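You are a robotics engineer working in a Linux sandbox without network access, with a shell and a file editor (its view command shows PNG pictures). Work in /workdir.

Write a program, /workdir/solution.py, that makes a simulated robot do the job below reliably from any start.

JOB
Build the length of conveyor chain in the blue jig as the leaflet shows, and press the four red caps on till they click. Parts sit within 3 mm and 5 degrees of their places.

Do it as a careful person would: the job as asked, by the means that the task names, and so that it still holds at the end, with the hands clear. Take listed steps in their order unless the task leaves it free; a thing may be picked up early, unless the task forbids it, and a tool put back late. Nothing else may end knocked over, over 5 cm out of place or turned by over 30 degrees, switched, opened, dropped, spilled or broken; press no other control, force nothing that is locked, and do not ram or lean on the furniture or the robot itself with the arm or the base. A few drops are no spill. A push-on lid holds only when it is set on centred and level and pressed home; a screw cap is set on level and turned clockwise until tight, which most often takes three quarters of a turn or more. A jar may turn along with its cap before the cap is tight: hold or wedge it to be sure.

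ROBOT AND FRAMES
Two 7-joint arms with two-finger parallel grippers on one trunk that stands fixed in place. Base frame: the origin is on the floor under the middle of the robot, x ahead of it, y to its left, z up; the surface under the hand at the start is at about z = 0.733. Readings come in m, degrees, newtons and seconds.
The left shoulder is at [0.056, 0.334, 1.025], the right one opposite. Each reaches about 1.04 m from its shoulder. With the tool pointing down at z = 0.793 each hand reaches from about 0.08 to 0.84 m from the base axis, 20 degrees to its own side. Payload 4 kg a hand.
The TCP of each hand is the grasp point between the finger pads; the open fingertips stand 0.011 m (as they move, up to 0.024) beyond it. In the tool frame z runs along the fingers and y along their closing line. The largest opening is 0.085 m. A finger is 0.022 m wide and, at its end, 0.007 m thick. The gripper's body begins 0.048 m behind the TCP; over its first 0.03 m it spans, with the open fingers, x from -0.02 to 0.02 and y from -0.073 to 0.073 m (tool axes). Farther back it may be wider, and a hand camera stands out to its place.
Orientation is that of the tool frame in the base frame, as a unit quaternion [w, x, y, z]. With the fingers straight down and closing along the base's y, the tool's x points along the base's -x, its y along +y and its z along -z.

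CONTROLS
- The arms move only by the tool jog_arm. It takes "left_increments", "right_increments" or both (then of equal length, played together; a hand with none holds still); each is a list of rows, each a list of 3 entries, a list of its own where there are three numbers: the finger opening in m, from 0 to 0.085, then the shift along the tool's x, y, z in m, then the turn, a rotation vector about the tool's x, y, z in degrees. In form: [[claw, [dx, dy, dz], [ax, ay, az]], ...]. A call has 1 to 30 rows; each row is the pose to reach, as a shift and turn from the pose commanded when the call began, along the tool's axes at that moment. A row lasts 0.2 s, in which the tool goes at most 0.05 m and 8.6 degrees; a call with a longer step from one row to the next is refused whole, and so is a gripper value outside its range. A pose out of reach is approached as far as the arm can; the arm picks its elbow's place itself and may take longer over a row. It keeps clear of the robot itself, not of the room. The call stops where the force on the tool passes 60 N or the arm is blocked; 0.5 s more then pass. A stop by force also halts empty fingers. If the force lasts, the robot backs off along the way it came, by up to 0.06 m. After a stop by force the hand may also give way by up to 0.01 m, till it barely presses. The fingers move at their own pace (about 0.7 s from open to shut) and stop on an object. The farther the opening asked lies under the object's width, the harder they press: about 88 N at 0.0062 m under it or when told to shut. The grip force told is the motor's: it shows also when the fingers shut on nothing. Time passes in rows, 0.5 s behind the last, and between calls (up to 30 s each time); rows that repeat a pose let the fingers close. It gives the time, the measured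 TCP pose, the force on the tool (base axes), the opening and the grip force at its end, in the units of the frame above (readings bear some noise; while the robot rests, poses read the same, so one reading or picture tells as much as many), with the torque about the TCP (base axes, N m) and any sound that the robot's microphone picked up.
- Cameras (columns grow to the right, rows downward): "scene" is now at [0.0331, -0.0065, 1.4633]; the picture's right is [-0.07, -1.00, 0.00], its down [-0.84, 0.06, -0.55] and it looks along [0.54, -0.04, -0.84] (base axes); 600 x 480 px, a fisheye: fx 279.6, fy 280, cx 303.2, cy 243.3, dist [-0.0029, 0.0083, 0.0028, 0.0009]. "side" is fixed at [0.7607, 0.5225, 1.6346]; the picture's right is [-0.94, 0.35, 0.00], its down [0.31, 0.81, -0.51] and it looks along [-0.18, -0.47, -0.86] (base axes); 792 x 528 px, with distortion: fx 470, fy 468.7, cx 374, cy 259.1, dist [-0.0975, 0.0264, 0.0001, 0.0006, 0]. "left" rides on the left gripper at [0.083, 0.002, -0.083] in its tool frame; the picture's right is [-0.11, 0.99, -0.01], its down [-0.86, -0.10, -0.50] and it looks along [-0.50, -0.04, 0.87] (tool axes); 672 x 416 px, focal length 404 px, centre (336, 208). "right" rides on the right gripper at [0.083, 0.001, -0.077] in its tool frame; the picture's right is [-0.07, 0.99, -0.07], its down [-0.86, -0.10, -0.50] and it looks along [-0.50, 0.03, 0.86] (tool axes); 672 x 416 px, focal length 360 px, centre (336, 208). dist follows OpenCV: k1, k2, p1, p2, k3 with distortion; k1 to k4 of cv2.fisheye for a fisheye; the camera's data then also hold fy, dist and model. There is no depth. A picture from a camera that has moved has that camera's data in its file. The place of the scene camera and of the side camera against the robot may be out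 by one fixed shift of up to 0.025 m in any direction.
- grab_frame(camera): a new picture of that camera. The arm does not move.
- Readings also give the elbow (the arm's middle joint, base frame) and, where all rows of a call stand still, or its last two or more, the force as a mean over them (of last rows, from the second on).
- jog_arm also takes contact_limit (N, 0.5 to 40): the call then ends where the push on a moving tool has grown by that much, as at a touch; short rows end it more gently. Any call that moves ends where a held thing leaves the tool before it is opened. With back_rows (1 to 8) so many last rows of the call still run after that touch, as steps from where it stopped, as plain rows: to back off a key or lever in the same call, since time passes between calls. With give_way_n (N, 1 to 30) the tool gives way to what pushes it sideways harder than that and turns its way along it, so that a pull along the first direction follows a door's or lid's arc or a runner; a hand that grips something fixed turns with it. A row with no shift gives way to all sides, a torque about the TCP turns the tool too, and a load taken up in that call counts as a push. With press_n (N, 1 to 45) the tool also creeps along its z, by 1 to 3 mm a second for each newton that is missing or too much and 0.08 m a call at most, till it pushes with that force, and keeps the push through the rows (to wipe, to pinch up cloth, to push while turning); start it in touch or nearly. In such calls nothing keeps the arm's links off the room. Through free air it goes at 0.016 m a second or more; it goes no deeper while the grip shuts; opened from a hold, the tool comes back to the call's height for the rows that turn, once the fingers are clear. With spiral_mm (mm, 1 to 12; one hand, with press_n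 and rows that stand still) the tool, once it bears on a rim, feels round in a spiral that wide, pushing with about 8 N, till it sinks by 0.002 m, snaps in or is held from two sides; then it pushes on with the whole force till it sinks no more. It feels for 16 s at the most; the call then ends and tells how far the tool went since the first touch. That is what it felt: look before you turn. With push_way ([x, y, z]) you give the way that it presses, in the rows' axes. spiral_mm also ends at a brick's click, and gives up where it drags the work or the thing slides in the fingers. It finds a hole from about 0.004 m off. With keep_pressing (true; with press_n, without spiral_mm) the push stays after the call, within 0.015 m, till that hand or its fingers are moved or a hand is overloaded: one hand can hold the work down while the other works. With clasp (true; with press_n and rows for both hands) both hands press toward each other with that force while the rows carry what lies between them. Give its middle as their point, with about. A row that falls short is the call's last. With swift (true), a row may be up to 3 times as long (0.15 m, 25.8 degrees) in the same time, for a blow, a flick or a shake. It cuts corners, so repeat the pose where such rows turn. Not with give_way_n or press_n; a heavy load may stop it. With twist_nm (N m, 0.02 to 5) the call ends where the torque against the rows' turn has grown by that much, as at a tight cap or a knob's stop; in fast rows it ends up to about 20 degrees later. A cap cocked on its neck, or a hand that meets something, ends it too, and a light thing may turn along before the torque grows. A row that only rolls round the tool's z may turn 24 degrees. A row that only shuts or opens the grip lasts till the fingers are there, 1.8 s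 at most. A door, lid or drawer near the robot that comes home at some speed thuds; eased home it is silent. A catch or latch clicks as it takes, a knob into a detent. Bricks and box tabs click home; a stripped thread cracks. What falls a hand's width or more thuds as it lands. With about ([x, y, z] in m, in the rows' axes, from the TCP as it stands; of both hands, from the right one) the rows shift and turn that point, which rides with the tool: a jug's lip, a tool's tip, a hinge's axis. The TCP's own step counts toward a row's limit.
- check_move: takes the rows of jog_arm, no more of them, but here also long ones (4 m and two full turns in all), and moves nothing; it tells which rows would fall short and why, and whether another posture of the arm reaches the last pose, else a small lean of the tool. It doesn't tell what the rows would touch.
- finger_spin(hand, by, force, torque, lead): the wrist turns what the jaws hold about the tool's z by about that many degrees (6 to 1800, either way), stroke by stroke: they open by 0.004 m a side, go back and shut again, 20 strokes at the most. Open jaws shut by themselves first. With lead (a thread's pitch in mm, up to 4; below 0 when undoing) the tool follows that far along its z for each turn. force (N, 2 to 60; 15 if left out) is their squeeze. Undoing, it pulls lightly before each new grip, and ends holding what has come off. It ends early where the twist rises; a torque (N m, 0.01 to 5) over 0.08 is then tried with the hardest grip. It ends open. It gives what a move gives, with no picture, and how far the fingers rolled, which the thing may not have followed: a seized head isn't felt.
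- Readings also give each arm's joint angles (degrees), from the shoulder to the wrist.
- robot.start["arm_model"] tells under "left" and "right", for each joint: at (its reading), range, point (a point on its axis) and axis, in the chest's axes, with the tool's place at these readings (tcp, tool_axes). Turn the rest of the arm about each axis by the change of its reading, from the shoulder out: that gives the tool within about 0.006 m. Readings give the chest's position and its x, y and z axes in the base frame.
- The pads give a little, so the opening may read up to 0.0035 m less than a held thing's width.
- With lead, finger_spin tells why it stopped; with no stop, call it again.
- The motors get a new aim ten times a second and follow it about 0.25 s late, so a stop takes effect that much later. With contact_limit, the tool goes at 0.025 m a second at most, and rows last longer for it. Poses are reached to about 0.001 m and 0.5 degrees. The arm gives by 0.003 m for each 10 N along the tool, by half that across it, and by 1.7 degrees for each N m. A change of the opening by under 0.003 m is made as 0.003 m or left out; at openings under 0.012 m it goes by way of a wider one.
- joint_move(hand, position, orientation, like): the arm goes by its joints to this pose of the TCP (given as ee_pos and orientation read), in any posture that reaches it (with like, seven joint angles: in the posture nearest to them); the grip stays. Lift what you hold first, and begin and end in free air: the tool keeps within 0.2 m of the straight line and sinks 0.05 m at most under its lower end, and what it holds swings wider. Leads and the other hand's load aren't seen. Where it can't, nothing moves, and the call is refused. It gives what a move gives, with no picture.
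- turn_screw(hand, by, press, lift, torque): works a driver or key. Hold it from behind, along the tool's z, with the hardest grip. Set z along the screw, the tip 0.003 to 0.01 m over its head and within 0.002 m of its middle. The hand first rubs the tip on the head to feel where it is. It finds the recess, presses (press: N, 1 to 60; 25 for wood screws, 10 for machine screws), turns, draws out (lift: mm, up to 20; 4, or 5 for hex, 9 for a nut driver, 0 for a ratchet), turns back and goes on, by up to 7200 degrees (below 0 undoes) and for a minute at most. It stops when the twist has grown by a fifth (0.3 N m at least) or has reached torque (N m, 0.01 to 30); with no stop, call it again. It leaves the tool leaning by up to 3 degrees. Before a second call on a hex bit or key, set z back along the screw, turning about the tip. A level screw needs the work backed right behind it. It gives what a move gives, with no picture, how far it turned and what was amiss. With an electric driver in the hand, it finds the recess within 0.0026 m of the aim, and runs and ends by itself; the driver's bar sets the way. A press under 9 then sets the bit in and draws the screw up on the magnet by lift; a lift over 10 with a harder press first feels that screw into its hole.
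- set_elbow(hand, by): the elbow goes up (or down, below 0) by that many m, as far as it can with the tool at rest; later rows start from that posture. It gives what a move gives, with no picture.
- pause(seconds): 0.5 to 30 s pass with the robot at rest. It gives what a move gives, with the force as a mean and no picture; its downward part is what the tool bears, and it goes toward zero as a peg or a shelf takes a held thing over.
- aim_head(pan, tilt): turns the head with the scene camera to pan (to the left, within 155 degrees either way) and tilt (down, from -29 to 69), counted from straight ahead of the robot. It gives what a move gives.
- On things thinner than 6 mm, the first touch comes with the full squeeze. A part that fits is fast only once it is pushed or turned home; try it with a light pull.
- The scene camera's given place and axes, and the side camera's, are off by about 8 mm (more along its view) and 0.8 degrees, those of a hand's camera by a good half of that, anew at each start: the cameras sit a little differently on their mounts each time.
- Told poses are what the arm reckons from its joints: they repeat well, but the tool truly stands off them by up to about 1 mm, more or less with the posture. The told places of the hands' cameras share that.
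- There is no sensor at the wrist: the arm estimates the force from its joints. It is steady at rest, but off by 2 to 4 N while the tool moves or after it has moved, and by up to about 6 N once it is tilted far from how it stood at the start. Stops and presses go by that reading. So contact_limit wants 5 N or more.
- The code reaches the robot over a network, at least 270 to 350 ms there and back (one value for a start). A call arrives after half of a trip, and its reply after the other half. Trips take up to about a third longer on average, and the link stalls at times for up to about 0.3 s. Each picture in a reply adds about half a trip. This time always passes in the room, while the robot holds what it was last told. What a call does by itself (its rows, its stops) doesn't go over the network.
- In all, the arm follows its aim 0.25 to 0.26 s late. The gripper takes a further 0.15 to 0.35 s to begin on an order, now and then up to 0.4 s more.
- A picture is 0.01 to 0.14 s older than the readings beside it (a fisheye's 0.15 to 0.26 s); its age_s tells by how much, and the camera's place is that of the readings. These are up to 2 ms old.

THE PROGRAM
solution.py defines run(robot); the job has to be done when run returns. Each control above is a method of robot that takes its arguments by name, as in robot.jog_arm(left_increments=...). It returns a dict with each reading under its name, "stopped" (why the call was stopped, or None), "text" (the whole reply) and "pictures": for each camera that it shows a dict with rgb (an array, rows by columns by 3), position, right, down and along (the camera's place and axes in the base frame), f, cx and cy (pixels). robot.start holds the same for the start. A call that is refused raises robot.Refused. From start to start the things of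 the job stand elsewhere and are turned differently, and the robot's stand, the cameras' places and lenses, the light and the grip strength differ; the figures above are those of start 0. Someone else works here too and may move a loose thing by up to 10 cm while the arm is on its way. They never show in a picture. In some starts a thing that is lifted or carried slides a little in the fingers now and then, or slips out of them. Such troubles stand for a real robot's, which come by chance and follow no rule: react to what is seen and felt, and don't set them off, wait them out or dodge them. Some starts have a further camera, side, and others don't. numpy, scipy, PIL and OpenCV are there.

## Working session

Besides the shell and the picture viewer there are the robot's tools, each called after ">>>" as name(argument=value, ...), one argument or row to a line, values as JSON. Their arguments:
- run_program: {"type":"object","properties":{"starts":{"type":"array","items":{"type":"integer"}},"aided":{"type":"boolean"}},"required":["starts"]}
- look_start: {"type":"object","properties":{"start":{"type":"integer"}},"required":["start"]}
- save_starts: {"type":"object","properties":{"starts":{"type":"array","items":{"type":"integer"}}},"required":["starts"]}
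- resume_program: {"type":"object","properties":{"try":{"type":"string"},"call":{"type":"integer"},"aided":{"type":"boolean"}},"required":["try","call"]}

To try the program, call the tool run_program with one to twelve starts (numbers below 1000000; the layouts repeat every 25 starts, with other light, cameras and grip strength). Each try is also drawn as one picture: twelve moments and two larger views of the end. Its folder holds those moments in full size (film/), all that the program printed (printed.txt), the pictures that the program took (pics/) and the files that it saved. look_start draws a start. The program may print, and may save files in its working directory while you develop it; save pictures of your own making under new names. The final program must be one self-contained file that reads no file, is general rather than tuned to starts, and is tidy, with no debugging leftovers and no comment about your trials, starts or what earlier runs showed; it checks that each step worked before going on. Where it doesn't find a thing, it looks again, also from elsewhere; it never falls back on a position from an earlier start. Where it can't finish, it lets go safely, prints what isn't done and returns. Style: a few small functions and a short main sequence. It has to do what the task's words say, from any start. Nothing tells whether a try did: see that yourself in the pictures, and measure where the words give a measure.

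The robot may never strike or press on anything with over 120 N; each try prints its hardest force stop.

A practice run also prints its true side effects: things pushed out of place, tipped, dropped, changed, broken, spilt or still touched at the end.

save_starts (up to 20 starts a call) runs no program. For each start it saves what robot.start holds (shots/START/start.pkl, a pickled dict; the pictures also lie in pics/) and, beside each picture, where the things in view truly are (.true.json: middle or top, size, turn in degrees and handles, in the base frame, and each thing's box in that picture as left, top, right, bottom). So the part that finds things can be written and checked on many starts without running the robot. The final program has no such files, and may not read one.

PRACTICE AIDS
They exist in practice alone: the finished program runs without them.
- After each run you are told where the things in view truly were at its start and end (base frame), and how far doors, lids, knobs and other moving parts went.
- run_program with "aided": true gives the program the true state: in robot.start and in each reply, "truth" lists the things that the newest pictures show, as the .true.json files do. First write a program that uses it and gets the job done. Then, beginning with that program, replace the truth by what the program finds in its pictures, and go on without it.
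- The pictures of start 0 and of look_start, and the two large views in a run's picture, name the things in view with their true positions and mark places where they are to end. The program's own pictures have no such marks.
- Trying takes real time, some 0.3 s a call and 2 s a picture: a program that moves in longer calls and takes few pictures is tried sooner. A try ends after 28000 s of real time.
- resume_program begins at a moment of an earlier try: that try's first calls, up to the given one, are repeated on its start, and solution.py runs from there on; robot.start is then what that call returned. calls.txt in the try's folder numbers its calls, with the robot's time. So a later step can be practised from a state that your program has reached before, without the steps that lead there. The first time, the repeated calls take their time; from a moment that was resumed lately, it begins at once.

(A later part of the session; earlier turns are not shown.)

```bash
cd /workdir && cat src/c_vision.py src/d_arm.py
```

```text
# ---------------------------------------------------------------- pictures

SIGHT_STEPS = np.r_[0.7, 1.5, np.arange(3, 50, 2.5), np.arange(52, 110, 4)] * MM
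BINS = 12


def camera_frame(picture):
    axes = np.transpose([picture["right"], picture["down"], picture["along"]])
    return pose(picture["position"], Rotation.from_matrix(axes).as_rotvec(degrees=True))


def find_edges(image):
    """Edge points to a fraction of a pixel, the angles of their normals, and their strengths (0 to 1)."""
    gx, gy = cv2.Sobel(image, -1, 1, 0) / 8, cv2.Sobel(image, -1, 0, 1) / 8
    xx, yy, xy = (gx * gx).mean(2), (gy * gy).mean(2), (gx * gy).mean(2)
    angle, size = np.arctan2(2 * xy, xx - yy) / 2, np.sqrt(np.hypot(2 * xy, xx - yy))
    v, u = np.indices(size.shape, np.float32)
    nu, nv = np.cos(angle), np.sin(angle)
    ahead, behind = (cv2.remap(size, u + k * nu, v + k * nv, cv2.INTER_LINEAR) for k in (1, -1))
    floor = max(0.8, 3.2 * np.quantile(size, 0.4))
    peak = (size > floor) & (size >= ahead) & (size > behind)
    peak[:2] = peak[-2:] = peak[:, :2] = peak[:, -2:] = False
    _, labels, stats, _ = cv2.connectedComponentsWithStats(peak.astype(np.uint8))
    peak &= stats[labels, cv2.CC_STAT_AREA] >= 5
    shift = (ahead - behind)[peak] / (2 * (2 * size - ahead - behind)[peak])
    places = np.c_[u[peak] + shift * nu[peak], v[peak] + shift * nv[peak]]
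    return places, angle[peak], np.minimum(size[peak] / (2.5 * floor), 1)


def with_direction(places, angles, weight):
    return np.c_[places, weight * np.cos(2 * angles), weight * np.sin(2 * angles)]


def edge_maps(places, angles, size, slack):
    """For each edge direction, a map that is high within `slack` cells of such an edge and nil at its border."""
    maps, cells = np.zeros((BINS, size[1], size[0]), np.float32), np.rint(places).astype(int)
    inside = np.all((cells >= 0) & (cells < size), axis=1)
    for k in range(BINS):
        blank = np.ones(maps.shape[1:], np.uint8)
        blank[tuple(cells[inside & (abs(np.sin(angles - k * np.pi / BINS)) < 0.3), ::-1].T)] = 0
        distance = cv2.distanceTransform(blank, cv2.DIST_L2, 3)[1:-1, 1:-1]
        maps[k, 1:-1, 1:-1] = np.exp(-np.minimum(distance / slack, 5) ** 2)
    return maps


def normal_angles(tangents):
    return np.arctan2(tangents[:, 0], -tangents[:, 1])


def bins_of(angles):
    return np.rint(angles * BINS / np.pi).astype(int) % BINS


def find_tints(image):
    """Each pixel's redness, yellowness and darkness, judged against the light table top."""
    light = image.sum(2)
    table = image[(light >= np.quantile(light, 0.7)) & (light <= np.quantile(light, 0.9))].mean(0)
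    return np.log((image + 8) / (table + 8)) @ np.float32([[1, 0, 0], [-1, 1, -1], [0, -1, 0]])


class View:
    """A hand camera's picture with its edges, and where the tool and the camera stood."""

    def __init__(self, picture, tool, mount, gap):
        self.tool, self.mount, self.gap = tool, mount, gap
        self.focal, self.centre = picture["f"], np.array([picture["cx"], picture["cy"]]) - 0.5
        self.image = cv2.GaussianBlur(np.asarray(picture["rgb"], np.float32), (0, 0), 0.8)
        self.size = np.array(self.image.shape[1::-1])
        self.places, self.angles, self.strengths = find_edges(self.image)
        self.tree = cKDTree(with_direction(self.places, self.angles, 4))
        self.tints = find_tints(self.image)

    @property
    def camera(self):
        return self.tool @ self.mount

    @property
    def fingers(self):
        return fingers_at(self.tool, self.gap)

    def maps(self):
        strong = self.strengths > 0.5
        return edge_maps(self.places[strong], self.angles[strong], self.size, 3)

    def moved(self, tool, gap):
        """The same camera on a hand that stands elsewhere, to foresee what it would show."""
        other = copy.copy(self)
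        other.tool, other.gap = tool, gap
        return other

    def without(self, bodies):
        """The same view with the edges played down that these bodies account for."""
        drawn = [self.drawn(inv(self.camera) @ body.frame, self.outline(body, bodies)) for body in bodies]
        tree = cKDTree(np.vstack([with_direction(*pair, 4) for pair in drawn]))
        other = copy.copy(self)
        other.strengths = self.strengths * np.where(tree.query(self.tree.data)[0] < 3.5, 0.3, 1)
        vars(other).pop("maps", None)
        return other

    def pixels(self, seen):
        return self.focal * seen[..., :2] / np.maximum(seen[..., 2:], 0.01) + self.centre

    def project(self, points):
        return self.pixels(apply(inv(self.camera), points))

    def inside(self, pixels, margin=3):
        return np.all((pixels >= margin) & (pixels < self.size - 1 - margin), axis=-1)

    def on_level(self, pixels, height):
        """Where the rays through the pixels meet the level plane at that height."""
        slopes = (np.atleast_2d(pixels) - self.centre) / self.focal
        rays = np.c_[slopes, np.ones(len(slopes))] @ self.camera[:3, :3].T
        eye = self.camera[:3, 3]
        return eye + rays * (height - eye[2]) / np.minimum(rays[:, 2:], -0.05)

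    def tint(self, points):
        u, v = np.clip(np.rint(self.project(points)).astype(int), 0, self.size - 1).T
        return np.median(self.tints[v, u], axis=0)

    def hidden(self, points, bodies, margin=-0.1 * MM, steps=SIGHT_STEPS):
        rays = points[:, None] + unit(self.camera[:3, 3] - points)[:, None] * steps[:, None]
        return (clearance(rays, bodies, 2 * MM) < margin).any(1)

    def behind_fingers(self, points):
        eye = self.camera[:3, 3]
        rays = points - eye
        return self.hidden(eye + unit(rays) * np.minimum(norm(rays, axis=1), 0.17)[:, None], self.fingers, 0.7 * MM)

    def outline(self, body, others=(), stride=1, margin=3):
        """The body's edge points that this view should show, in its own frame, with their tangents."""
        local, tangents = (a[::stride] for a in body.shape.edges((inv(body.frame) @ self.camera)[:3, 3]))
        points = apply(body.frame, local)
        keep = self.inside(self.project(points), margin)
        keep[keep] = ~self.hidden(points[keep], [body], steps=SIGHT_STEPS[:21])
        keep[keep] = ~self.hidden(points[keep], others)
        if body.kind != "finger" and margin > 0:
            keep[keep] = ~self.behind_fingers(points[keep])
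        return local[keep], tangents[keep]

    def drawn(self, seen_frame, outline):
        """Pixels and normal angles of an outline whose frame is given in the camera's axes."""
        local, tangents = outline
        pixels = self.pixels(apply(seen_frame, local))
        return pixels, normal_angles(self.pixels(apply(seen_frame, local + 0.1 * MM * tangents)) - pixels)

    def match(self, seen_frame, outline):
        """For each outline point: the nearest like edge point, the normal, and how far the match is trusted."""
        pixels, angles = self.drawn(seen_frame, outline)
        nearest = self.tree.query(with_direction(pixels, angles, 4))[1]
        normals = np.c_[np.cos(angles), np.sin(angles)]
        offsets = self.places[nearest] - pixels
        aside = offsets[:, 0] * normals[:, 1] - offsets[:, 1] * normals[:, 0]
        alike = (abs(np.sin(self.angles[nearest] - angles)) < 0.4) & (abs(aside) < 1.5 + 0.3 * norm(offsets, axis=1))
        return self.places[nearest], normals, self.strengths[nearest] * alike

    def support(self, body, others=()):
        """For each edge point of the body that should show, how well it does (0 to 1)."""
        outline, seen = self.outline(body, others), inv(self.camera) @ body.frame
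        found, normals, trust = self.match(seen, outline)
        miss = ((self.drawn(seen, outline)[0] - found) * normals).sum(1)
        return trust * np.exp(-(miss / 1.3) ** 2)

    def score(self, body, others=()):
        support = self.support(body, others)
        return support.sum() / max(len(support), 25)

    def coincide(self, body, other):
        """Whether the other body accounts for much the same edges."""
        eye = self.camera[:3, 3]
        ours, theirs = (unit(each.points[::2] - eye) * norm(body.middle - eye) for each in (body, other))
        return np.isfinite(cKDTree(theirs).query(ours, distance_upper_bound=2.5 * MM)[0]).mean() > 0.45

    def slide(self, body, reach, others=(), stride=3, margin=3):
        """Slides the body's outline over the picture: the best score and the body shifted there on its level."""
        outline = self.outline(body, others, stride, margin)
        if len(outline[0]) < 10:
            return 0.0, body
        pixels, angles = self.drawn(inv(self.camera) @ body.frame, outline)
        count = int(reach * self.focal / apply(inv(self.camera), body.middle)[2] / 2) + 1
        shifts = 2 * np.arange(-count, count + 1)
        u, v = (np.clip(np.rint(pixels[:, k, None]).astype(int) + shifts, 0, self.size[k] - 1) for k in (0, 1))
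        scores = self.maps[bins_of(angles)[:, None, None], v[:, :, None], u[:, None, :]].mean(0)
        row, column = np.unravel_index(scores.argmax(), scores.shape)
        anchor = apply(body.frame, outline[0].mean(0))
        goal = self.on_level(self.project(anchor) + shifts[[column, row]], anchor[2])[0]
        return float(scores[row, column]), body.at(pose(goal - anchor) @ body.frame)

    def fitted(self, body, spread, others=()):
        """The body at the pose that suits the edges best; it may move by about `spread` (mm and degrees)."""
        free = np.diag(np.multiply(spread, [MM, MM, MM, 1, 1, 1]))[np.flatnonzero(spread)]
        to_camera, values = inv(self.camera), np.zeros(len(free))

        def frame(trial):
            return nudged(body.frame, trial @ free)

        for gates in ((4, 3, 2.2, 1.6), (1.3, 1.0, 1.0)):
            outline = self.outline(body.at(frame(values)), others)
            for gate in gates:
                found, normals, trust = self.match(to_camera @ frame(values), outline)
                miss, *stepped = [((self.pixels(apply(to_camera @ frame(trial), outline[0])) - found) * normals).sum(1)
                                  for trial in [values, *(values + 0.01 * np.eye(len(free)))]]
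                slopes, step = (stepped - miss) / 0.01, 0 * values
                for _ in range(3):
                    weighted = slopes * trust / (1 + ((miss + step @ slopes) / gate) ** 2) ** 2 / (2 * gate) ** 2
                    step = -np.linalg.solve(weighted @ slopes.T + np.eye(len(free)), weighted @ miss + values)
                values = values + step
        return body.at(frame(values))

    def refitted(self, body, tight, loose, others=()):
        """The body fitted within the tight spread, unless the loose one suits the edges clearly better."""
        plain = self.fitted(body, tight, others)
        ray = plain.middle - self.camera[:3, 3]
        starts = [plain.at(pose(ray / ray[2] * k * loose[2] * MM) @ plain.frame) for k in (0, 1, -1)]
        freer = max((self.fitted(start, loose, others) for start in starts), key=lambda fit: self.score(fit, others))
        return freer if self.score(freer, others) > self.score(plain, others) + 0.1 else plain


class Plan:
    """A view's edges as seen from above, for finding level outlines anywhere on the table."""
    CELL, RIM = 1.5 * MM, 36

    def __init__(self, view, level, low, high):
        self.eye, self.level = view.camera[:3, 3], level
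        corners = view.on_level(grid((0, view.size[0]), (0, view.size[1])), level)[:, :2]
        self.low = np.maximum(corners.min(0), low) - self.RIM * self.CELL
        size = np.maximum((np.minimum(corners.max(0), high) - self.low) / self.CELL + self.RIM, 2 * self.RIM + 1)
        places = view.on_level(view.places, level)
        ahead = view.on_level(view.places + np.c_[-np.sin(view.angles), np.cos(view.angles)], level)
        self.maps = edge_maps((places[:, :2] - self.low) / self.CELL, normal_angles(ahead - places),
                              size.astype(int), 1.7)

    def search(self, rings, height, yaws):
        """Where the rings, at that height over the table, meet edges: (place, yaw) pairs, the best first."""
        points, tangents = map(np.vstack, zip(*(ring(0, r, a, 0, 0, 0, 4 * MM) for r, a in rings)))
        zoom = (self.eye[2] - self.level) / (self.eye[2] - self.level - height)
        rows, columns = np.subtract(self.maps.shape[1:], 2 * self.RIM)
        scores = np.zeros((len(yaws), rows, columns), np.float32)
        for score, turn in zip(scores, (pose(turn=(0, 0, yaw)) for yaw in yaws)):
            cells = np.rint(apply(turn, points) * zoom / self.CELL).astype(int) + self.RIM
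            for k, (u, v, _) in zip(bins_of(normal_angles(apply(turn, tangents))), np.clip(cells, 0, 2 * self.RIM)):
                score += self.maps[k, v:v + rows, u:u + columns]
        best = scores.max(0)
        peaks = np.argwhere((best > 0.42 * len(points)) & (best == cv2.dilate(best, np.ones((13, 13)))))
        return [(self.eye + (np.r_[self.low + np.add((u, v), self.RIM) * self.CELL, self.level] - self.eye) / zoom,
                 yaws[scores[:, v, u].argmax()]) for v, u in sorted(peaks, key=lambda peak: -best[tuple(peak)])]
# ---------------------------------------------------------------- arms

PARKS = {"left": (0.36, 0.42, 1.02), "right": (0.36, -0.33, 1.02)}
SWIVELS = np.radians(np.arange(-60, 61, 7.5))


def tool_pose(place, heading=0.0, lean=0.0, roll=0.0):
    """Fingers down with the camera toward the heading; a lean swings the fingertips that way."""
    return pose(place, (0, 0, heading)) @ pose(turn=(0, -lean, 0)) @ pose(turn=(180 + roll, 0, 0))


def swing(axis, angles):
    """Rotation matrices about the y axis (1) or the z axis (2) for an array of angles."""
    out = np.zeros(np.shape(angles) + (3, 3))
    i, j = (axis + 1) % 3, (axis + 2) % 3
    out[..., axis, axis] = 1
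    out[..., i, i] = out[..., j, j] = np.cos(angles)
    out[..., j, i], out[..., i, j] = np.sin(angles), -np.sin(angles)
    return out


class Linkage:
    """An arm as a ball shoulder, an elbow and a ball wrist: good enough to choose postures."""

    def __init__(self, model, side):
        points = np.array(model["arm_model"][side]["point"])
        self.shoulder = points[1] + model["chest position"]
        self.head = np.array(model["pictures"]["scene"]["position"])
        self.lengths = norm(np.diff([*points[[1, 3, 5]], model["arm_model"][side]["tcp"]], axis=0), axis=1)
        self.other_park = PARKS["left" if side == "right" else "right"]
        self.wall = pose((0, -0.47, 0), (0, 0, 90))  # assumed close till the jig is found; x points away from it
        self.signs = np.array([-1, 1, 1, 1, 1, 1, 1] if side == "left" else [1, 1, -1, 1, -1, 1, -1])

    def from_wall(self, points):
        return (points - self.wall[:3, 3]) @ self.wall[:3, 0]

    def frames(self, joints):
        """The frames of the elbow, the wrist and the tool."""
        angles, out = self.signs * joints, [pose(self.shoulder)]
        for twist, bend, length in zip(angles[::2], angles[1::2], self.lengths):
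            out.append(out[-1] @ pose(turn=(0, 0, twist)) @ pose(turn=(0, bend, 0)) @ pose(UP * length))
        return np.array([out[1], out[2], out[3] @ pose(turn=(0, 0, angles[6] + 180))])

    def postures(self, tools):
        """For each tool pose and elbow swivel: the joint angles and their strain (1 or more is ruled out)."""
        tools = np.asarray(tools)[..., None, :, :]
        upper, fore, hand = self.lengths
        wrist = tools[..., :3, 3] - hand * tools[..., :3, 2]
        span = norm(wrist - self.shoulder, axis=-1, keepdims=True)
        out = (wrist - self.shoulder) / span
        left = unit(np.cross(UP, out))
        along = np.clip((span ** 2 + upper ** 2 - fore ** 2) / (2 * span), -upper, upper)
        aside = np.cos(SWIVELS)[:, None] * np.cross(out, left) + np.sin(SWIVELS)[:, None] * left
        elbow = self.shoulder + along * out + np.sqrt(upper ** 2 - along ** 2) * aside
        axes, angles = np.eye(3), []
        for link in (elbow - self.shoulder, wrist - elbow, tools[..., :3, 2]):
            x, y, z = np.moveaxis((link[..., None, :] @ axes)[..., 0, :], -1, 0)
            angles += [np.arctan2(y, x), np.arctan2(np.hypot(x, y), z)]
            axes = axes @ swing(2, angles[-2]) @ swing(1, angles[-1])
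        x, y, _ = np.moveaxis((-tools[..., None, :3, 0] @ axes)[..., 0, :], -1, 0)
        joints = np.degrees(np.stack(angles + [np.arctan2(y, x)], -1)) * self.signs
        apart = np.hypot(np.maximum(wrist[..., 0] - self.other_park[0] - 0.05, 0), wrist[..., 1] - self.other_park[1])
        nearness = [(span[..., 0] - 0.66) / 0.062, (0.36 - span[..., 0]) / 0.085, (0.26 - apart) / 0.07,
                    (50 - joints[..., 5]) / 28, (joints[..., 5] - 90) / 20,
                    (abs(joints[..., 0]) - 60) / 50, (abs(joints[..., 2]) - 70) / 50,
                    (abs(joints[..., 4]) - 80) / 70, (abs(joints[..., 6]) - 110) / 52,
                    (0.32 - norm(elbow - self.head, axis=-1)) / 0.09,
                    (0.17 - self.from_wall(elbow)) / 0.06, (0.15 - self.from_wall(wrist)) / 0.055]
        nearness = np.maximum(np.broadcast_arrays(*nearness, abs(SWIVELS) / 1.3), 0)
        return joints, np.where(nearness.max(0) < 1, (nearness ** 2).sum(0) / len(nearness), nearness.max(0))

    def strain(self, tools):
        return self.postures(tools)[1].min(-1)

    def posture(self, tool, like, pull):
        joints, strain = self.postures(tool)
        return joints[np.argmin(strain + 9 * (strain >= 1) + pull * (((joints - like) / 90) ** 2).sum(-1))]

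    def route(self, first, last, is_clear, depth=3):
        """Postures through which joint moves keep the tool clear of things and near the straight line."""
        shares = np.array([0, 0.1, 0.3, 0.5, 0.7, 0.9, 1])
        frames = np.array([self.frames(first + share * (last - first)) for share in shares])
        tools, room = frames[:, 2], self.from_wall(frames[:, :2, :3, 3]).min(1)
        off = (tools - tools[0])[:, :3, 3] - np.outer(shares, (tools[-1] - tools[0])[:3, 3])
        tame = norm(off, axis=1).max() < 0.06 and room.min() > min(room[0], room[-1], 0.11) - 0.01
        if depth == 0 or (tame and all(map(is_clear, tools[1:-1]))):
            return [last]
        shifts = sorted(grid((0, -0.04, -0.08, -0.14), (0, -0.05, 0.05), (0, 0.015, 0.04, 0.08)), key=norm)
        for tool in (pose(shift - share * off[3]) @ tools[3] for share in (1, 0) for shift in shifts):
            if self.strain(tool) < 1 and is_clear(pose((0.015, 0, -0.015)) @ tool):
                middle = self.posture(tool, (first + last) / 2, 5)
                return self.route(first, middle, is_clear, depth - 1) + self.route(middle, last, is_clear, depth - 1)
        return [last]


class Arm:
    """Moves one hand to poses in the base frame and takes its pictures."""

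    def __init__(self, robot, side):
        self.robot, self.side, self.reply = robot, side, robot.start
        self.outward = 1 if side == "left" else -1
        self.linkage = Linkage(robot.start, side)
        self.aim, self.opening = self.tool, min(self.gap, FULL_GAP)
        self.held = self.view = None  # the held part's frame is given in the tool's axes
        self.floor, self.tall_things = ROUGH_TABLE + CARRY, []  # what a travelling hand keeps over and clear of
        self.pressing = self.clicked = False
        self.told_mount = self.mount = inv(self.tool) @ camera_frame(robot.start["pictures"][side])

    @property
    def tool(self):
        turn = Rotation.from_quat(np.roll(self.reply[self.side + "_orientation"], -1))
        return pose(self.reply[self.side + "_ee_pos"], turn.as_rotvec(degrees=True))

    @property
    def gap(self):
        return self.reply[self.side + "_finger_gap"]

    @property
    def gripping(self):
        return self.gap > self.opening + 0.003

    @property
    def joints(self):
        return np.array(self.reply[self.side + "_joint angles"])

    def read(self, reply, aim):
        """Takes in the reply to a move toward the aim; false if the move was stopped or fell short."""
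        self.reply, arrived = reply, not reply["stopped"] and "out of reach" not in reply["text"]
        self.aim = aim if arrived else self.tool
        self.clicked |= bool(re.search("heard:.*(snap|click)", reply["text"]))
        if self.held and (not self.gripping or "left the tool" in reply["text"]):
            kind, self.held = self.held.kind, None
            raise Trouble(f"the {kind} slipped out of the fingers")
        return arrived

    def jog(self, goal=None, opening=None, step=0.03, rest=0, **options):
        """Goes straight to the goal, by `step` a row; false if it did not get there."""
        if self.pressing and goal is not None:
            self.by_joints(self.tool, self.joints)
        change = inv(self.aim) @ (self.aim if goal is None else goal)
        shift, turn = change[:3, 3], turn_of(change)
        self.opening = self.opening if opening is None else float(np.clip(opening, 0, FULL_GAP))
        count = min(int(max(norm(shift) / step, norm(turn) / 6)) + 1, 30 - rest)
        shares = np.minimum(np.arange(1, count + rest + 1) / count, 1)
        rows = [[self.opening, (share * shift).tolist(), (share * turn).tolist()] for share in shares]
        return self.read(self.robot.jog_arm(**{self.side + "_increments": rows}, **options), self.aim @ change)

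    def over(self, goal):
        return self.tool[2, 3] - goal[2, 3]

    def lower(self, goal, beyond, slack):
        """Feels its way down to a little beyond the goal; false if it is stopped more than `slack` over it."""
        for limit in (6, 10):
            self.jog(raised(goal, -beyond), step=1.2 * MM, contact_limit=limit)
            if self.over(goal) <= slack:
                return True
        return False

    def press(self, force, rows, **options):
        """Pushes straight down. This leaves the commanded pose inside the work till a joint move sets it anew."""
        self.jog(rest=rows, press_n=force, push_way=(-self.aim[2, :3]).tolist(), **options)
        self.aim, self.pressing = self.tool, True

    def by_joints(self, goal, joints):
        self.pressing, quaternion = False, np.roll(Rotation.from_matrix(goal[:3, :3]).as_quat(), 1)
        try:
            return self.read(self.robot.joint_move(hand=self.side, position=goal[:3, 3].tolist(),
                                                   orientation=quaternion.tolist(), like=joints.tolist()), goal)
        except self.robot.Refused:
            return self.jog(goal)

    def travel(self, goal):
        """Goes to the goal by the joints, through postures that keep the elbow in and the hand over the parts."""
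        points = np.vstack([hand_points(self.gap)] + ([self.held.points] if self.held else []))

        def room(tool):
            return np.array([apply(tool, points)[:, 2].min(), clearance(apply(tool, points), self.tall_things).min()])

        least = np.min([room(self.tool), room(goal), (self.floor, 0.01)], axis=0) - 0.003
        route = self.linkage.route(self.joints, self.linkage.posture(goal, self.joints, 0.01),
                                   lambda tool: all(room(tool) > least))
        for joints, stop in zip(route, [self.linkage.frames(joints)[2] for joints in route[:-1]] + [goal]):
            if not self.by_joints(stop, joints):
                raise Trouble(f"the {self.side} arm was held up on its way")

    def rise(self):
        if self.aim[2, 3] < self.floor + 0.035:
            self.jog(raised(self.aim, self.floor + 0.04 - self.aim[2, 3]), step=0.01)

    def let_go(self):
        self.held = None
        if self.gripping:
            self.jog(opening=self.gap + PLAY)
        self.rise()

    def park(self):
        if norm(self.aim[:3, 3] - PARKS[self.side]) > 0.01:
            self.travel(tool_pose(PARKS[self.side]))

    def viewpoint(self, target, distance, heading, lean):
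        """The cost and the tool pose of the best view of the target from about that heading and lean."""
        angles = grid(np.arange(-135, 136, 15), np.arange(0, 66, 5))
        tools = np.array([tool_pose(target, *pair) for pair in angles]) @ pose(-apply(self.mount, UP * distance))
        strain, hand = self.linkage.strain(tools), hand_points(FULL_GAP)
        costs = 5 * strain + (((angles - (heading, lean)) / (70, 25)) ** 2).sum(1)
        for k in np.argsort(costs):
            points = apply(tools[k], hand)
            if strain[k] < 1 and points[:, 2].min() > self.floor and clearance(points, self.tall_things).min() > 0.009:
                return costs[k], tools[k]
        return np.inf, None

    def look(self):
        self.read(self.robot.pause(seconds=0.5), self.aim)
        picture = self.robot.grab_frame(camera=self.side)["pictures"][self.side]
        self.view = View(picture, camera_frame(picture) @ inv(self.told_mount), self.mount, self.gap)
        return self.view
```

```bash
cd /workdir && cat src/e_scene.py src/f_grips.py
```

```text
# ---------------------------------------------------------------- what stands on the table

Sighting = namedtuple("Sighting", "weight distance fallen")
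# What to look for from above: kinds, tilts, the level they lie on, rings (radius, half length) and the rings' height.
OUTLINES = [(["pin link", "bush link"], [0], 0, [(14.85, HALF)], 3),
            (["inner plate", "outer plate"], [0], RACK_HEIGHT, [(14.85, HALF)], 3),
            (["roller"], [0], 0, [(15.7, 0), (10.3, 0)], 16), (["cap"], [0, 180], 0, [(11.3, 0)], 9)]
# Kept clear of, counted from the jig: the wall on the right, and the other kit with its leaflet on the left.
WALL = pose((-0.53, 0, 0))
BOUNDS = Shape([slab(0, 900, a=200, b=900, x=-720), slab(0, 60, a=200, b=600, x=770),
                slab(0, 330, a=200, b=300, x=750, y=-450)], spacing=100)


def flesh(part):
    """Points that lie well within the part's plate or wall."""
    shape = part.shape
    return apply(part.frame, ring(shape.slabs[0][:2].mean(), 0.8 * shape.radius, shape.half, 0, 0, 0, 4 * MM)[0])


def has_colour(view, part):
    colours = colour_of(view.tint(flesh(part)))
    return STEPS[part.kind].colour in colours and "red" not in colour_of(view.tint([part.middle])) - colours


def touches(part, bodies):
    return clearance(part.points, [body for body in bodies if body is not part]).min() < 3 * MM


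def blue_patch(view, level):
    """The frame and the scale of a blue patch that is shaped like the jig, or None."""
    for blueness in (0.5, 0.35, 0.25, 0.18):
        mask = np.uint8(view.tints[..., :2].sum(2) < -blueness)
        for contour in cv2.findContours(mask, cv2.RETR_EXTERNAL, cv2.CHAIN_APPROX_NONE)[0]:
            middle, sides, angle = cv2.minAreaRect(np.float32(view.on_level(contour[:, 0], level + 0.012)[:, :2]))
            if 0.29 < max(sides) < 0.39 and 3.8 * min(sides) < max(sides) < 5.5 * min(sides) \
                    and view.inside(contour, 1).all():
                return pose((*middle, level), (0, 0, (angle + 90 * np.argmax(sides)) % 180)), max(sides) / 0.337
    return None


def fit_jig(view, jig):
    """The jig where this view shows it, starting from a rough pose."""
    ray = jig.middle - view.camera[:3, 3]
    trials = [view.slide(jig.at(pose(share * ray) @ jig.frame @ pose(turn=(0, 0, turn))), 0.025)
              for share, turn in grid(np.linspace(-0.036, 0.036, 7), np.linspace(-2, 2, 5))]
    return view.fitted(max(trials, key=lambda trial: trial[0])[1], [10, 10, 10, 1, 1, 2])


class Calibration:
    """Finds the jig's pose, the kit's scale and how the cameras sit on the hands, from views of jig and fingers."""

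    def __init__(self, arms, frame, scale):
        self.arms, self.frame, self.first_scale, self.marks = arms, frame, scale, []
        self.take(np.zeros(17))

    def take(self, values):
        for arm, step in zip(self.arms, values[5:].reshape(2, 6)):
            arm.mount = nudged(arm.told_mount, step * [4 * MM, 4 * MM, 4 * MM, 0.5, 0.5, 0.5])
        self.scale = self.first_scale + 0.05 * values[4]
        self.jig_frame = self.frame @ pose(0.015 * values[:3], (0, 0, 3 * values[3]))

    def misses(self, values):
        self.take(values)
        misses = [values]
        for arm, view, kind, points, pixels in self.marks:
            view.mount = arm.mount
            places = apply(self.jig_frame, points * self.scale) if kind == "jig" else points
            miss = view.project(places) - pixels
            shared = 0.7 * miss.mean(0) * (kind == "jig")  # what the arm's own error explains
            misses.append((miss - shared).ravel() / 0.7)
        return np.concatenate(misses)

    def add(self, arm, view):
        """Takes one more view into account; false if the jig does not show in it."""
        jig = fit_jig(view, Body("jig", kit_shapes(self.scale)["jig"], self.jig_frame))
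        support = view.support(jig)
        if support.sum() < max(100, 0.3 * len(support)):
            return False
        points = view.outline(jig)[0][::len(support) // 10]
        self.marks.append((arm, view, "jig", points / self.scale, view.project(apply(jig.frame, points))))
        for finger in view.fingers:
            tip = np.array([[0, 0.008, 0.002]])
            seen = view.fitted(view.slide(finger, 0.008, stride=1)[1], [3, 3, 3, 0.3, 0.3, 0.3])
            self.marks.append((arm, view, "finger", apply(finger.frame, tip), view.project(apply(seen.frame, tip))))
        self.take(least_squares(self.misses, np.zeros(17), loss="soft_l1").x)
        return True


class Scene:
    """The fixed things, the parts that lie loose and the parts that are built in."""
    LOW, HIGH = (0.22, -0.66), (1.1, 0.56)

    def __init__(self, jig_frame, scale):
        self.scale, self.shapes, self.table = scale, kit_shapes(scale), jig_frame[2, 3]
        self.jig, self.bounds = Body("jig", self.shapes["jig"], jig_frame), Body("bounds", BOUNDS, jig_frame)
        self.fixed, self.loose, self.built = [self.jig, self.bounds], [], []
        self.sightings, self.blocked = {}, []  # how each part was seen; tool poses that met something unforeseen

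    def of_kind(self, kind):
        return [part for part in self.loose if part.kind == kind]

    def lacks(self, kind):
        return sum(part.kind == kind for part in self.loose + self.built) < len(STEPS[kind].seats)

    def forget(self, part):
        self.loose = [other for other in self.loose if other is not part]

    def carried(self, part):
        return raised(part.frame, self.table + CARRY - part.points[:, 2].min())

    def find_leaflet(self, view):
        """The score and the body of the best match for the leaflet that stands behind the jig."""
        trials = [view.slide(Body("leaflet", shape, pose(self.jig.frame[:3, 3], (0, 0, yaw - 90))
                                  @ pose((0, 0.245, 0), (62, 0, 0))), 0.07)
                  for shape in map(leaflet_shape, np.arange(0.84, 1.13, 0.02)) for yaw in np.arange(-18, 19, 1.5)]
        return max(trials, key=lambda trial: trial[0])

    def guesses(self, view):
        """Parts that the level outlines in the view could belong to."""
        plan, size = Plan(view, self.table, self.LOW, self.HIGH), self.scale * MM
        for kinds, tilts, level, rings, height in OUTLINES:
            rings = np.multiply(rings, size)
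            around = ring(0, rings[0, 0] + 0.008, rings[0, 1], 0, 0, 0, 0.004)[0]
            for place, yaw in plan.search(rings, level + height * size, np.arange(0, 180, 6 if rings[0, 1] else 180)):
                frame = pose(place - UP * height * size, (0, 0, yaw))
                on_wood = view.tint(apply(frame, around))[0] > 0.05
                if on_wood == (level > 0) or not rings[0, 1]:
                    for kind, tilt in itertools.product(kinds, tilts):
                        yield Body(kind, self.shapes[kind], frame @ laid(self.shapes[kind], tilt))

    def tumbled(self, view, kind):
        """The likeliest poses in the view for a part of that kind that has fallen somewhere."""
        shape, trials = self.shapes[kind], []
        ways = [pose(turn=(0, 0, yaw)) @ laid(shape, tilt)
                for tilt in STEPS[kind].tilts for yaw in distinct_yaws(shape, tilt, 9 if shape.half else 18)]
        for spot in view.on_level(grid(*(np.arange(56, side, 102) for side in view.size)), self.table):
            reach = 56 * apply(inv(view.camera), spot)[2] / view.focal
            slid = [view.slide(Body(kind, shape, pose(spot) @ way), reach, margin=-1000) for way in ways if reach < 0.1]
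            trials += sorted((trial for trial in slid if trial[0] > 0.4 and has_colour(view, trial[1])),
                             key=lambda trial: -trial[0])[:3]
        parts = [self.surfaced(view, part) for _, part in sorted(trials, key=lambda trial: -trial[0])]
        return [part for part in parts if part][:20]

    def surfaced(self, view, part):
        """The part brought up along the line of sight till it lies on top of what stands there, or None."""
        ray = view.camera[:3, 3] - part.middle
        shifts = np.outer(np.arange(0, 0.07, 0.0015), ray / ray[2])
        free = clearance(part.points[::4] + shifts[:, None], self.fixed + self.built).min(1) > -1.5 * MM
        parts = (part.at(pose(shift) @ part.frame) for shift in shifts[free][:1])
        return next((part for part in parts if self.in_sight(view, part)), None)

    def in_sight(self, view, part):
        middle = apply(part.frame, [UP * 0.005])
        return (view.inside(view.project(middle[0]), 10) and not view.behind_fingers(middle)[0]
                and not view.hidden(middle, self.fixed + self.built, steps=np.arange(0, 0.4, 0.008))[0])

    def judged(self, view, part, fallen):
        """How well the view bears the part out (0 to 1; None if it can't tell), and the part fitted to it."""
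        others = self.fixed + self.built
        if not self.in_sight(view, part):
            return None, part
        if (fallen or part not in self.loose) and not has_colour(view, part):
            return 0.0, part
        part, level = view.slide(part, 0.004, others)[1], [3, 3, 0, 0, 0, 6]
        neighbours = [other for other in self.loose if norm(other.middle - part.middle) > 0.012]
        if fallen and (touches(part, others + neighbours) or part.points[:, 2].min() > self.table + MM):
            part = view.refitted(part, level, [5, 5, 6, 12, 12, 6], others)
        else:
            part = view.fitted(part, level, others)
        support = view.support(part, others)
        return support.mean() if len(support) > 0.6 * len(view.outline(part, margin=-1000)[0]) else None, part

    def notice(self, view, lost=None):
        """Brings the list of loose parts up to date with the view; returns those that it shows."""
        eye, claims = view.camera[:3, 3], []
        guesses = [(guess, view) for guess in self.loose + list(self.guesses(view))]
        if lost:
            rest = view.without(self.fixed + self.built + self.loose)
            guesses += [(guess, rest) for guess in self.tumbled(rest, lost)]
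        for guess, evidence in guesses:
            known = self.sightings.get(guess)
            fallen = known.fallen if known else guess.kind == lost
            score, part = self.judged(evidence, guess, fallen)
            if score is not None and score > (0.38 if known else 0.55):
                weight = (score - 0.35) * len(view.outline(part)[0]) ** 0.5
                self.sightings[part] = Sighting(weight, norm(part.middle - eye), fallen)
                claims.append(part)
            elif known and (score is None or norm(part.middle - eye) > 1.5 * known.distance and score > 0.2):
                claims.append(guess)
        before, self.loose = self.loose, []
        for part in sorted(claims, key=self.sightings.get, reverse=True):
            alike = [other for other in self.built if STEPS[other.kind].colour == STEPS[part.kind].colour]
            overlap = (clearance(flesh(part), self.of_kind(part.kind)) < -MM).mean()
            if overlap < 0.15 and not any(view.coincide(part, other) for other in self.loose + alike):
                self.loose.append(part)
        return [part for part in self.loose if part not in before]

    def free_spots(self, but=None):
        """The roomiest places on the table, one on each side before the jig."""
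        things = [body for body in self.fixed + self.loose if body is not but]
        sides = [apply(self.jig.frame, grid(along, np.linspace(0.1, 0.18, 5), [0.005]))
                 for along in (np.linspace(0.02, 0.18, 9), np.linspace(-0.22, -0.04, 10))]
        return [spots[clearance(spots, things, 0.2).argmax()] - 0.005 * UP for spots in sides]

    def add_rack(self):
        """The rack runs along the row of plates."""
        places = np.array([part.frame[:2, 3] for part in self.loose if part.frame[2, 3] > self.table + 0.01])
        if len(places) > 1:
            x, y = np.linalg.svd(places - places.mean(0))[2][0]
            half = np.ptp(places @ (x, y)) / MM / 2 + 24
            shape = Shape([slab(0, 6, a=half, b=54)] + [slab(0, 14.5, a=half, b=5, y=k * 31.5) for k in BOTH])
            self.fixed.append(Body("rack", shape, pose((*places.mean(0), self.table),
                                                       (0, 0, np.degrees(np.arctan2(y, x))))))

    def seat(self, kind, number):
        """Where a part belongs, set on the posts as they were last seen."""
        frame = self.jig.frame @ pose(np.array([number * HALF, 0, STEPS[kind].height]) * MM * self.scale)
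        carriers = [body for body in [self.jig] + self.built if body.kind in STEPS[kind].carriers]
        if not carriers:
            return frame
        posts = np.array([apply(inv(frame) @ body.frame, (x, y, 0))[:2]
                          for body in carriers for _, _, r, _, _, x, y, _ in body.shape.slabs if r and x])
        ends = [posts[norm(posts - (k * self.shapes[kind].half, 0), axis=1).argmin()] for k in BOTH]
        x, y = ends[0] - ends[1]
        return frame @ pose((*np.mean(ends, 0), 0), (0, 0, np.degrees(np.arctan2(y, x))))

    def register(self, view, held=()):
        """Lines the view up with the jig; returns the change from the scene's frame to the arm's own reckoning."""
        change = view.fitted(self.jig, [1, 1, 0.1, 0.1, 0.1, 0.2], self.built + list(held)).frame @ inv(self.jig.frame)
        view.tool = inv(change) @ view.tool
        return change
# ---------------------------------------------------------------- choosing grips

LEANS = (-20, -10, 0, 10, 20, 30, 40, 50)
Grip = namedtuple("Grip", "frame width cost")  # the tool's pose in the part's frame
Stopover = namedtuple("Stopover", "release rest")  # the part's frame as it is let go, and as it then lies
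Choice = namedtuple("Choice", "cost arm part grip stopover")


def pinch(pad, width, cost, aside=0.0):
    """The grip that has the pads' point 5 mm from their tips, and that many mm off their middle, at the pose."""
    return Grip(pad @ pose((aside * MM, 0, 5 * MM - fingertip(width))), width, cost)


def upright_grip(x, low, width, heading, lean, roll, cost):
    """A grip at x along the part, with the pads' lowest corners `low` mm over its underside."""
    aside, slant = 6 * np.clip(lean / 25, -1, 1), np.radians(abs(lean))
    height = low + 5 * np.cos(slant) + (11 - abs(aside)) * np.sin(slant)
    return pinch(tool_pose((x, 0, height * MM), heading, lean, roll), width, cost + ((lean - 25) / 50) ** 2, aside)


@functools.cache
def seating_grips(kind, shape):
    """Ways to hold a part for building it in, apart from those that its symmetry adds."""
    if not shape.half:
        return [upright_grip(0, low, 2 * shape.radius, 0, lean, 0, low / 15) for low, lean in grid((2.5, 5), LEANS)]
    if "plate" in kind:
        return [upright_grip(x, low, 2 * shape.radius, 0, lean, roll, abs(x) * 20 + (low + 1.5) * (10 + abs(lean)) / 99)
                for x, low, lean, roll in grid((0, -0.008, 0.008), (-1.5, 1.5), LEANS, range(-18, 19, 6))]
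    _, top, radius = shape.slabs[1][:3]
    lows = top / MM - np.array([17, 11] if top < 0.035 else [27, 18])
    across_both = [upright_grip(0, low, 2 * (shape.half + radius), 90, lean, 0, (low - lows[0]) / 40)
                   for low, lean in grid(lows, LEANS)]
    return across_both + [upright_grip(shape.half, lows[0], 2 * radius, heading, lean, 0, 1.3)
                          for heading, lean in grid(range(0, 360, 20), LEANS)]


@functools.cache
def turning_grips(kind, shape):
    """Further ways to hold a part, for turning it over."""
    if "plate" in kind:
        return []
    z0, z1, radius, *_, bevel = shape.slabs[1 if shape.half else 0]
    width, line = 2 * (shape.half + radius), np.outer(np.arange(z0, z1 - bevel, MM), UP)
    if shape.half:
        grips = [pinch(tool_pose(UP * 0.001, 0, 180 + lean, roll), 2 * shape.radius, 1)
                 for lean, roll in grid((0, 20, 40), (-15, 0, 15))]
    else:
        grips = [pinch(pose(UP * z1 / 2, (90 * k, 0, 0)), z1 - z0, 1, aside) for k, aside in grid(BOTH, (-4, 0, 4))]
    hand = hand_points(width + 2 * MM)
    for lean, y, z in grid(range(-180, 180, 10), (-7 * MM, -4 * MM, -MM, 2 * MM), np.linspace(z0, z1, 6)):
        grip = pinch(tool_pose((0, y * np.copysign(1, lean), z), 90, lean), width, 0)
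        across, _, along = apply(inv(grip.frame), line).T
        covered = np.sum((abs(across) < 10 * MM) & (along < fingertip(width) - MM))
        if covered > 4 and shape.distance(apply(grip.frame, hand) - UP * 3 * MM, MM).min() > 0:
            grips.append(grip._replace(cost=12 / covered))
    return grips


def pose_costs(arm, scene, tools, gap, but=None):
    """What each tool pose costs in strain and in nearness to things; infinite where it can't be taken."""
    hand, costs = hand_points(gap), np.full(tools.shape[:-2], np.inf)
    usable = (tools[..., 2, 2] < -0.3) & (abs(tools[..., 2, 1]) < 0.65)
    usable[usable] = (tools[usable, 2, :3] @ hand.T).min(1) + tools[usable, 2, 3] > scene.table + 0.3 * MM
    above = tools[usable]
    above[:, 2, 3] = np.maximum(above[:, 2, 3], scene.table + CARRY + 0.03)
    strain = np.maximum(arm.linkage.strain(tools[usable]), arm.linkage.strain(above))
    usable[usable] = strain < 1
    tools = tools[usable]
    points = hand @ tools[:, :3, :3].swapaxes(1, 2) + tools[:, None, :3, 3]
    things = [body for body in scene.fixed + scene.built + scene.loose if body is not but]
    room = np.minimum(clearance(points, things), clearance(points + UP * 0.004, things)).min(1)
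    bumps = sum((norm(tools[:, :3, 3] - tool[:3, 3], axis=1) < 0.03) * (tools[:, :3, 1] @ tool[:3, 1]) ** 8
                for tool in scene.blocked)
    costs[usable] = (6 * strain[strain < 1] + 0.2 * norm(tools[:, :3, :3] - arm.aim[:3, :3], axis=(1, 2)) + 2 * bumps
                     + 5 * abs(tools[:, 2, 1]) + np.where(room > MM, 2 * (1 - room / 0.01) ** 4, np.inf))
    return costs


class Planner:
    """Chooses grips that get a part to its seat; with `regrips`, also by way of setting it down on the table."""

    def __init__(self, arms, scene, kind, number, regrips):
        self.arms, self.scene, self.shape = arms, scene, scene.shapes[kind]
        seating = seating_grips(kind, self.shape)
        self.grips = seating + (turning_grips(kind, self.shape) if regrips else [])
        self.frames, self.widths, self.own = map(np.array, zip(*self.grips))
        self.onward = self.best_costs(scene.seat(kind, number))  # for each arm and grip: the rest of the way
        self.onward[:, len(seating):] = np.inf
        self.stopovers, self.via = list(self.ways_to_set_down(kind)) if regrips else [], np.full(self.onward.shape, -1)
        tables = [(self.best_costs(stop.release), self.best_costs(stop.rest)) for stop in self.stopovers]
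        for _, (k, (putting, taking)) in itertools.product(range(regrips), enumerate(tables)):
            costs = putting + 4 + (taking + self.own + self.onward).min()
            self.via[costs < self.onward] = k
            self.onward = np.minimum(self.onward, costs)

    def ways_to_set_down(self, kind):
        """A part that is let go a little aslant settles by itself."""
        for spot, tilt in itertools.product(self.scene.free_spots(), STEPS[kind].tilts[:2]):
            slants = (0, 12) if tilt and not self.shape.half else (0, 25)
            for yaw, slant in grid(distinct_yaws(self.shape, tilt, 45), slants[:len(STEPS[kind].tilts)]):
                frame = pose(spot, (0, 0, yaw))
                yield Stopover(raised(frame, 2 * MM) @ laid(self.shape, tilt + slant), frame @ laid(self.shape, tilt))

    def costs(self, arm, frame, but=None):
        """The cost of each grip in each of its symmetric copies, with the part at that frame."""
        tools = frame @ symmetries(self.shape) @ self.frames[:, None]
        costs = np.empty(tools.shape[:2])
        for width in np.unique(self.widths):
            costs[self.widths == width] = pose_costs(arm, self.scene, tools[self.widths == width], width + PLAY, but)
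        return costs

    def best_costs(self, frame):
        return np.array([self.costs(arm, frame).min(1) for arm in self.arms])

    def choose(self, arm, part):
        side = self.arms.index(arm)
        costs = self.costs(arm, part.frame, part) + (self.own + self.onward[side])[:, None]
        k, turn = np.unravel_index(costs.argmin(), costs.shape)
        grip = self.grips[k]._replace(frame=symmetries(self.shape)[turn] @ self.frames[k])
        return Choice(costs.min(), arm, part, grip, (self.stopovers + [None])[self.via[side, k]])
```

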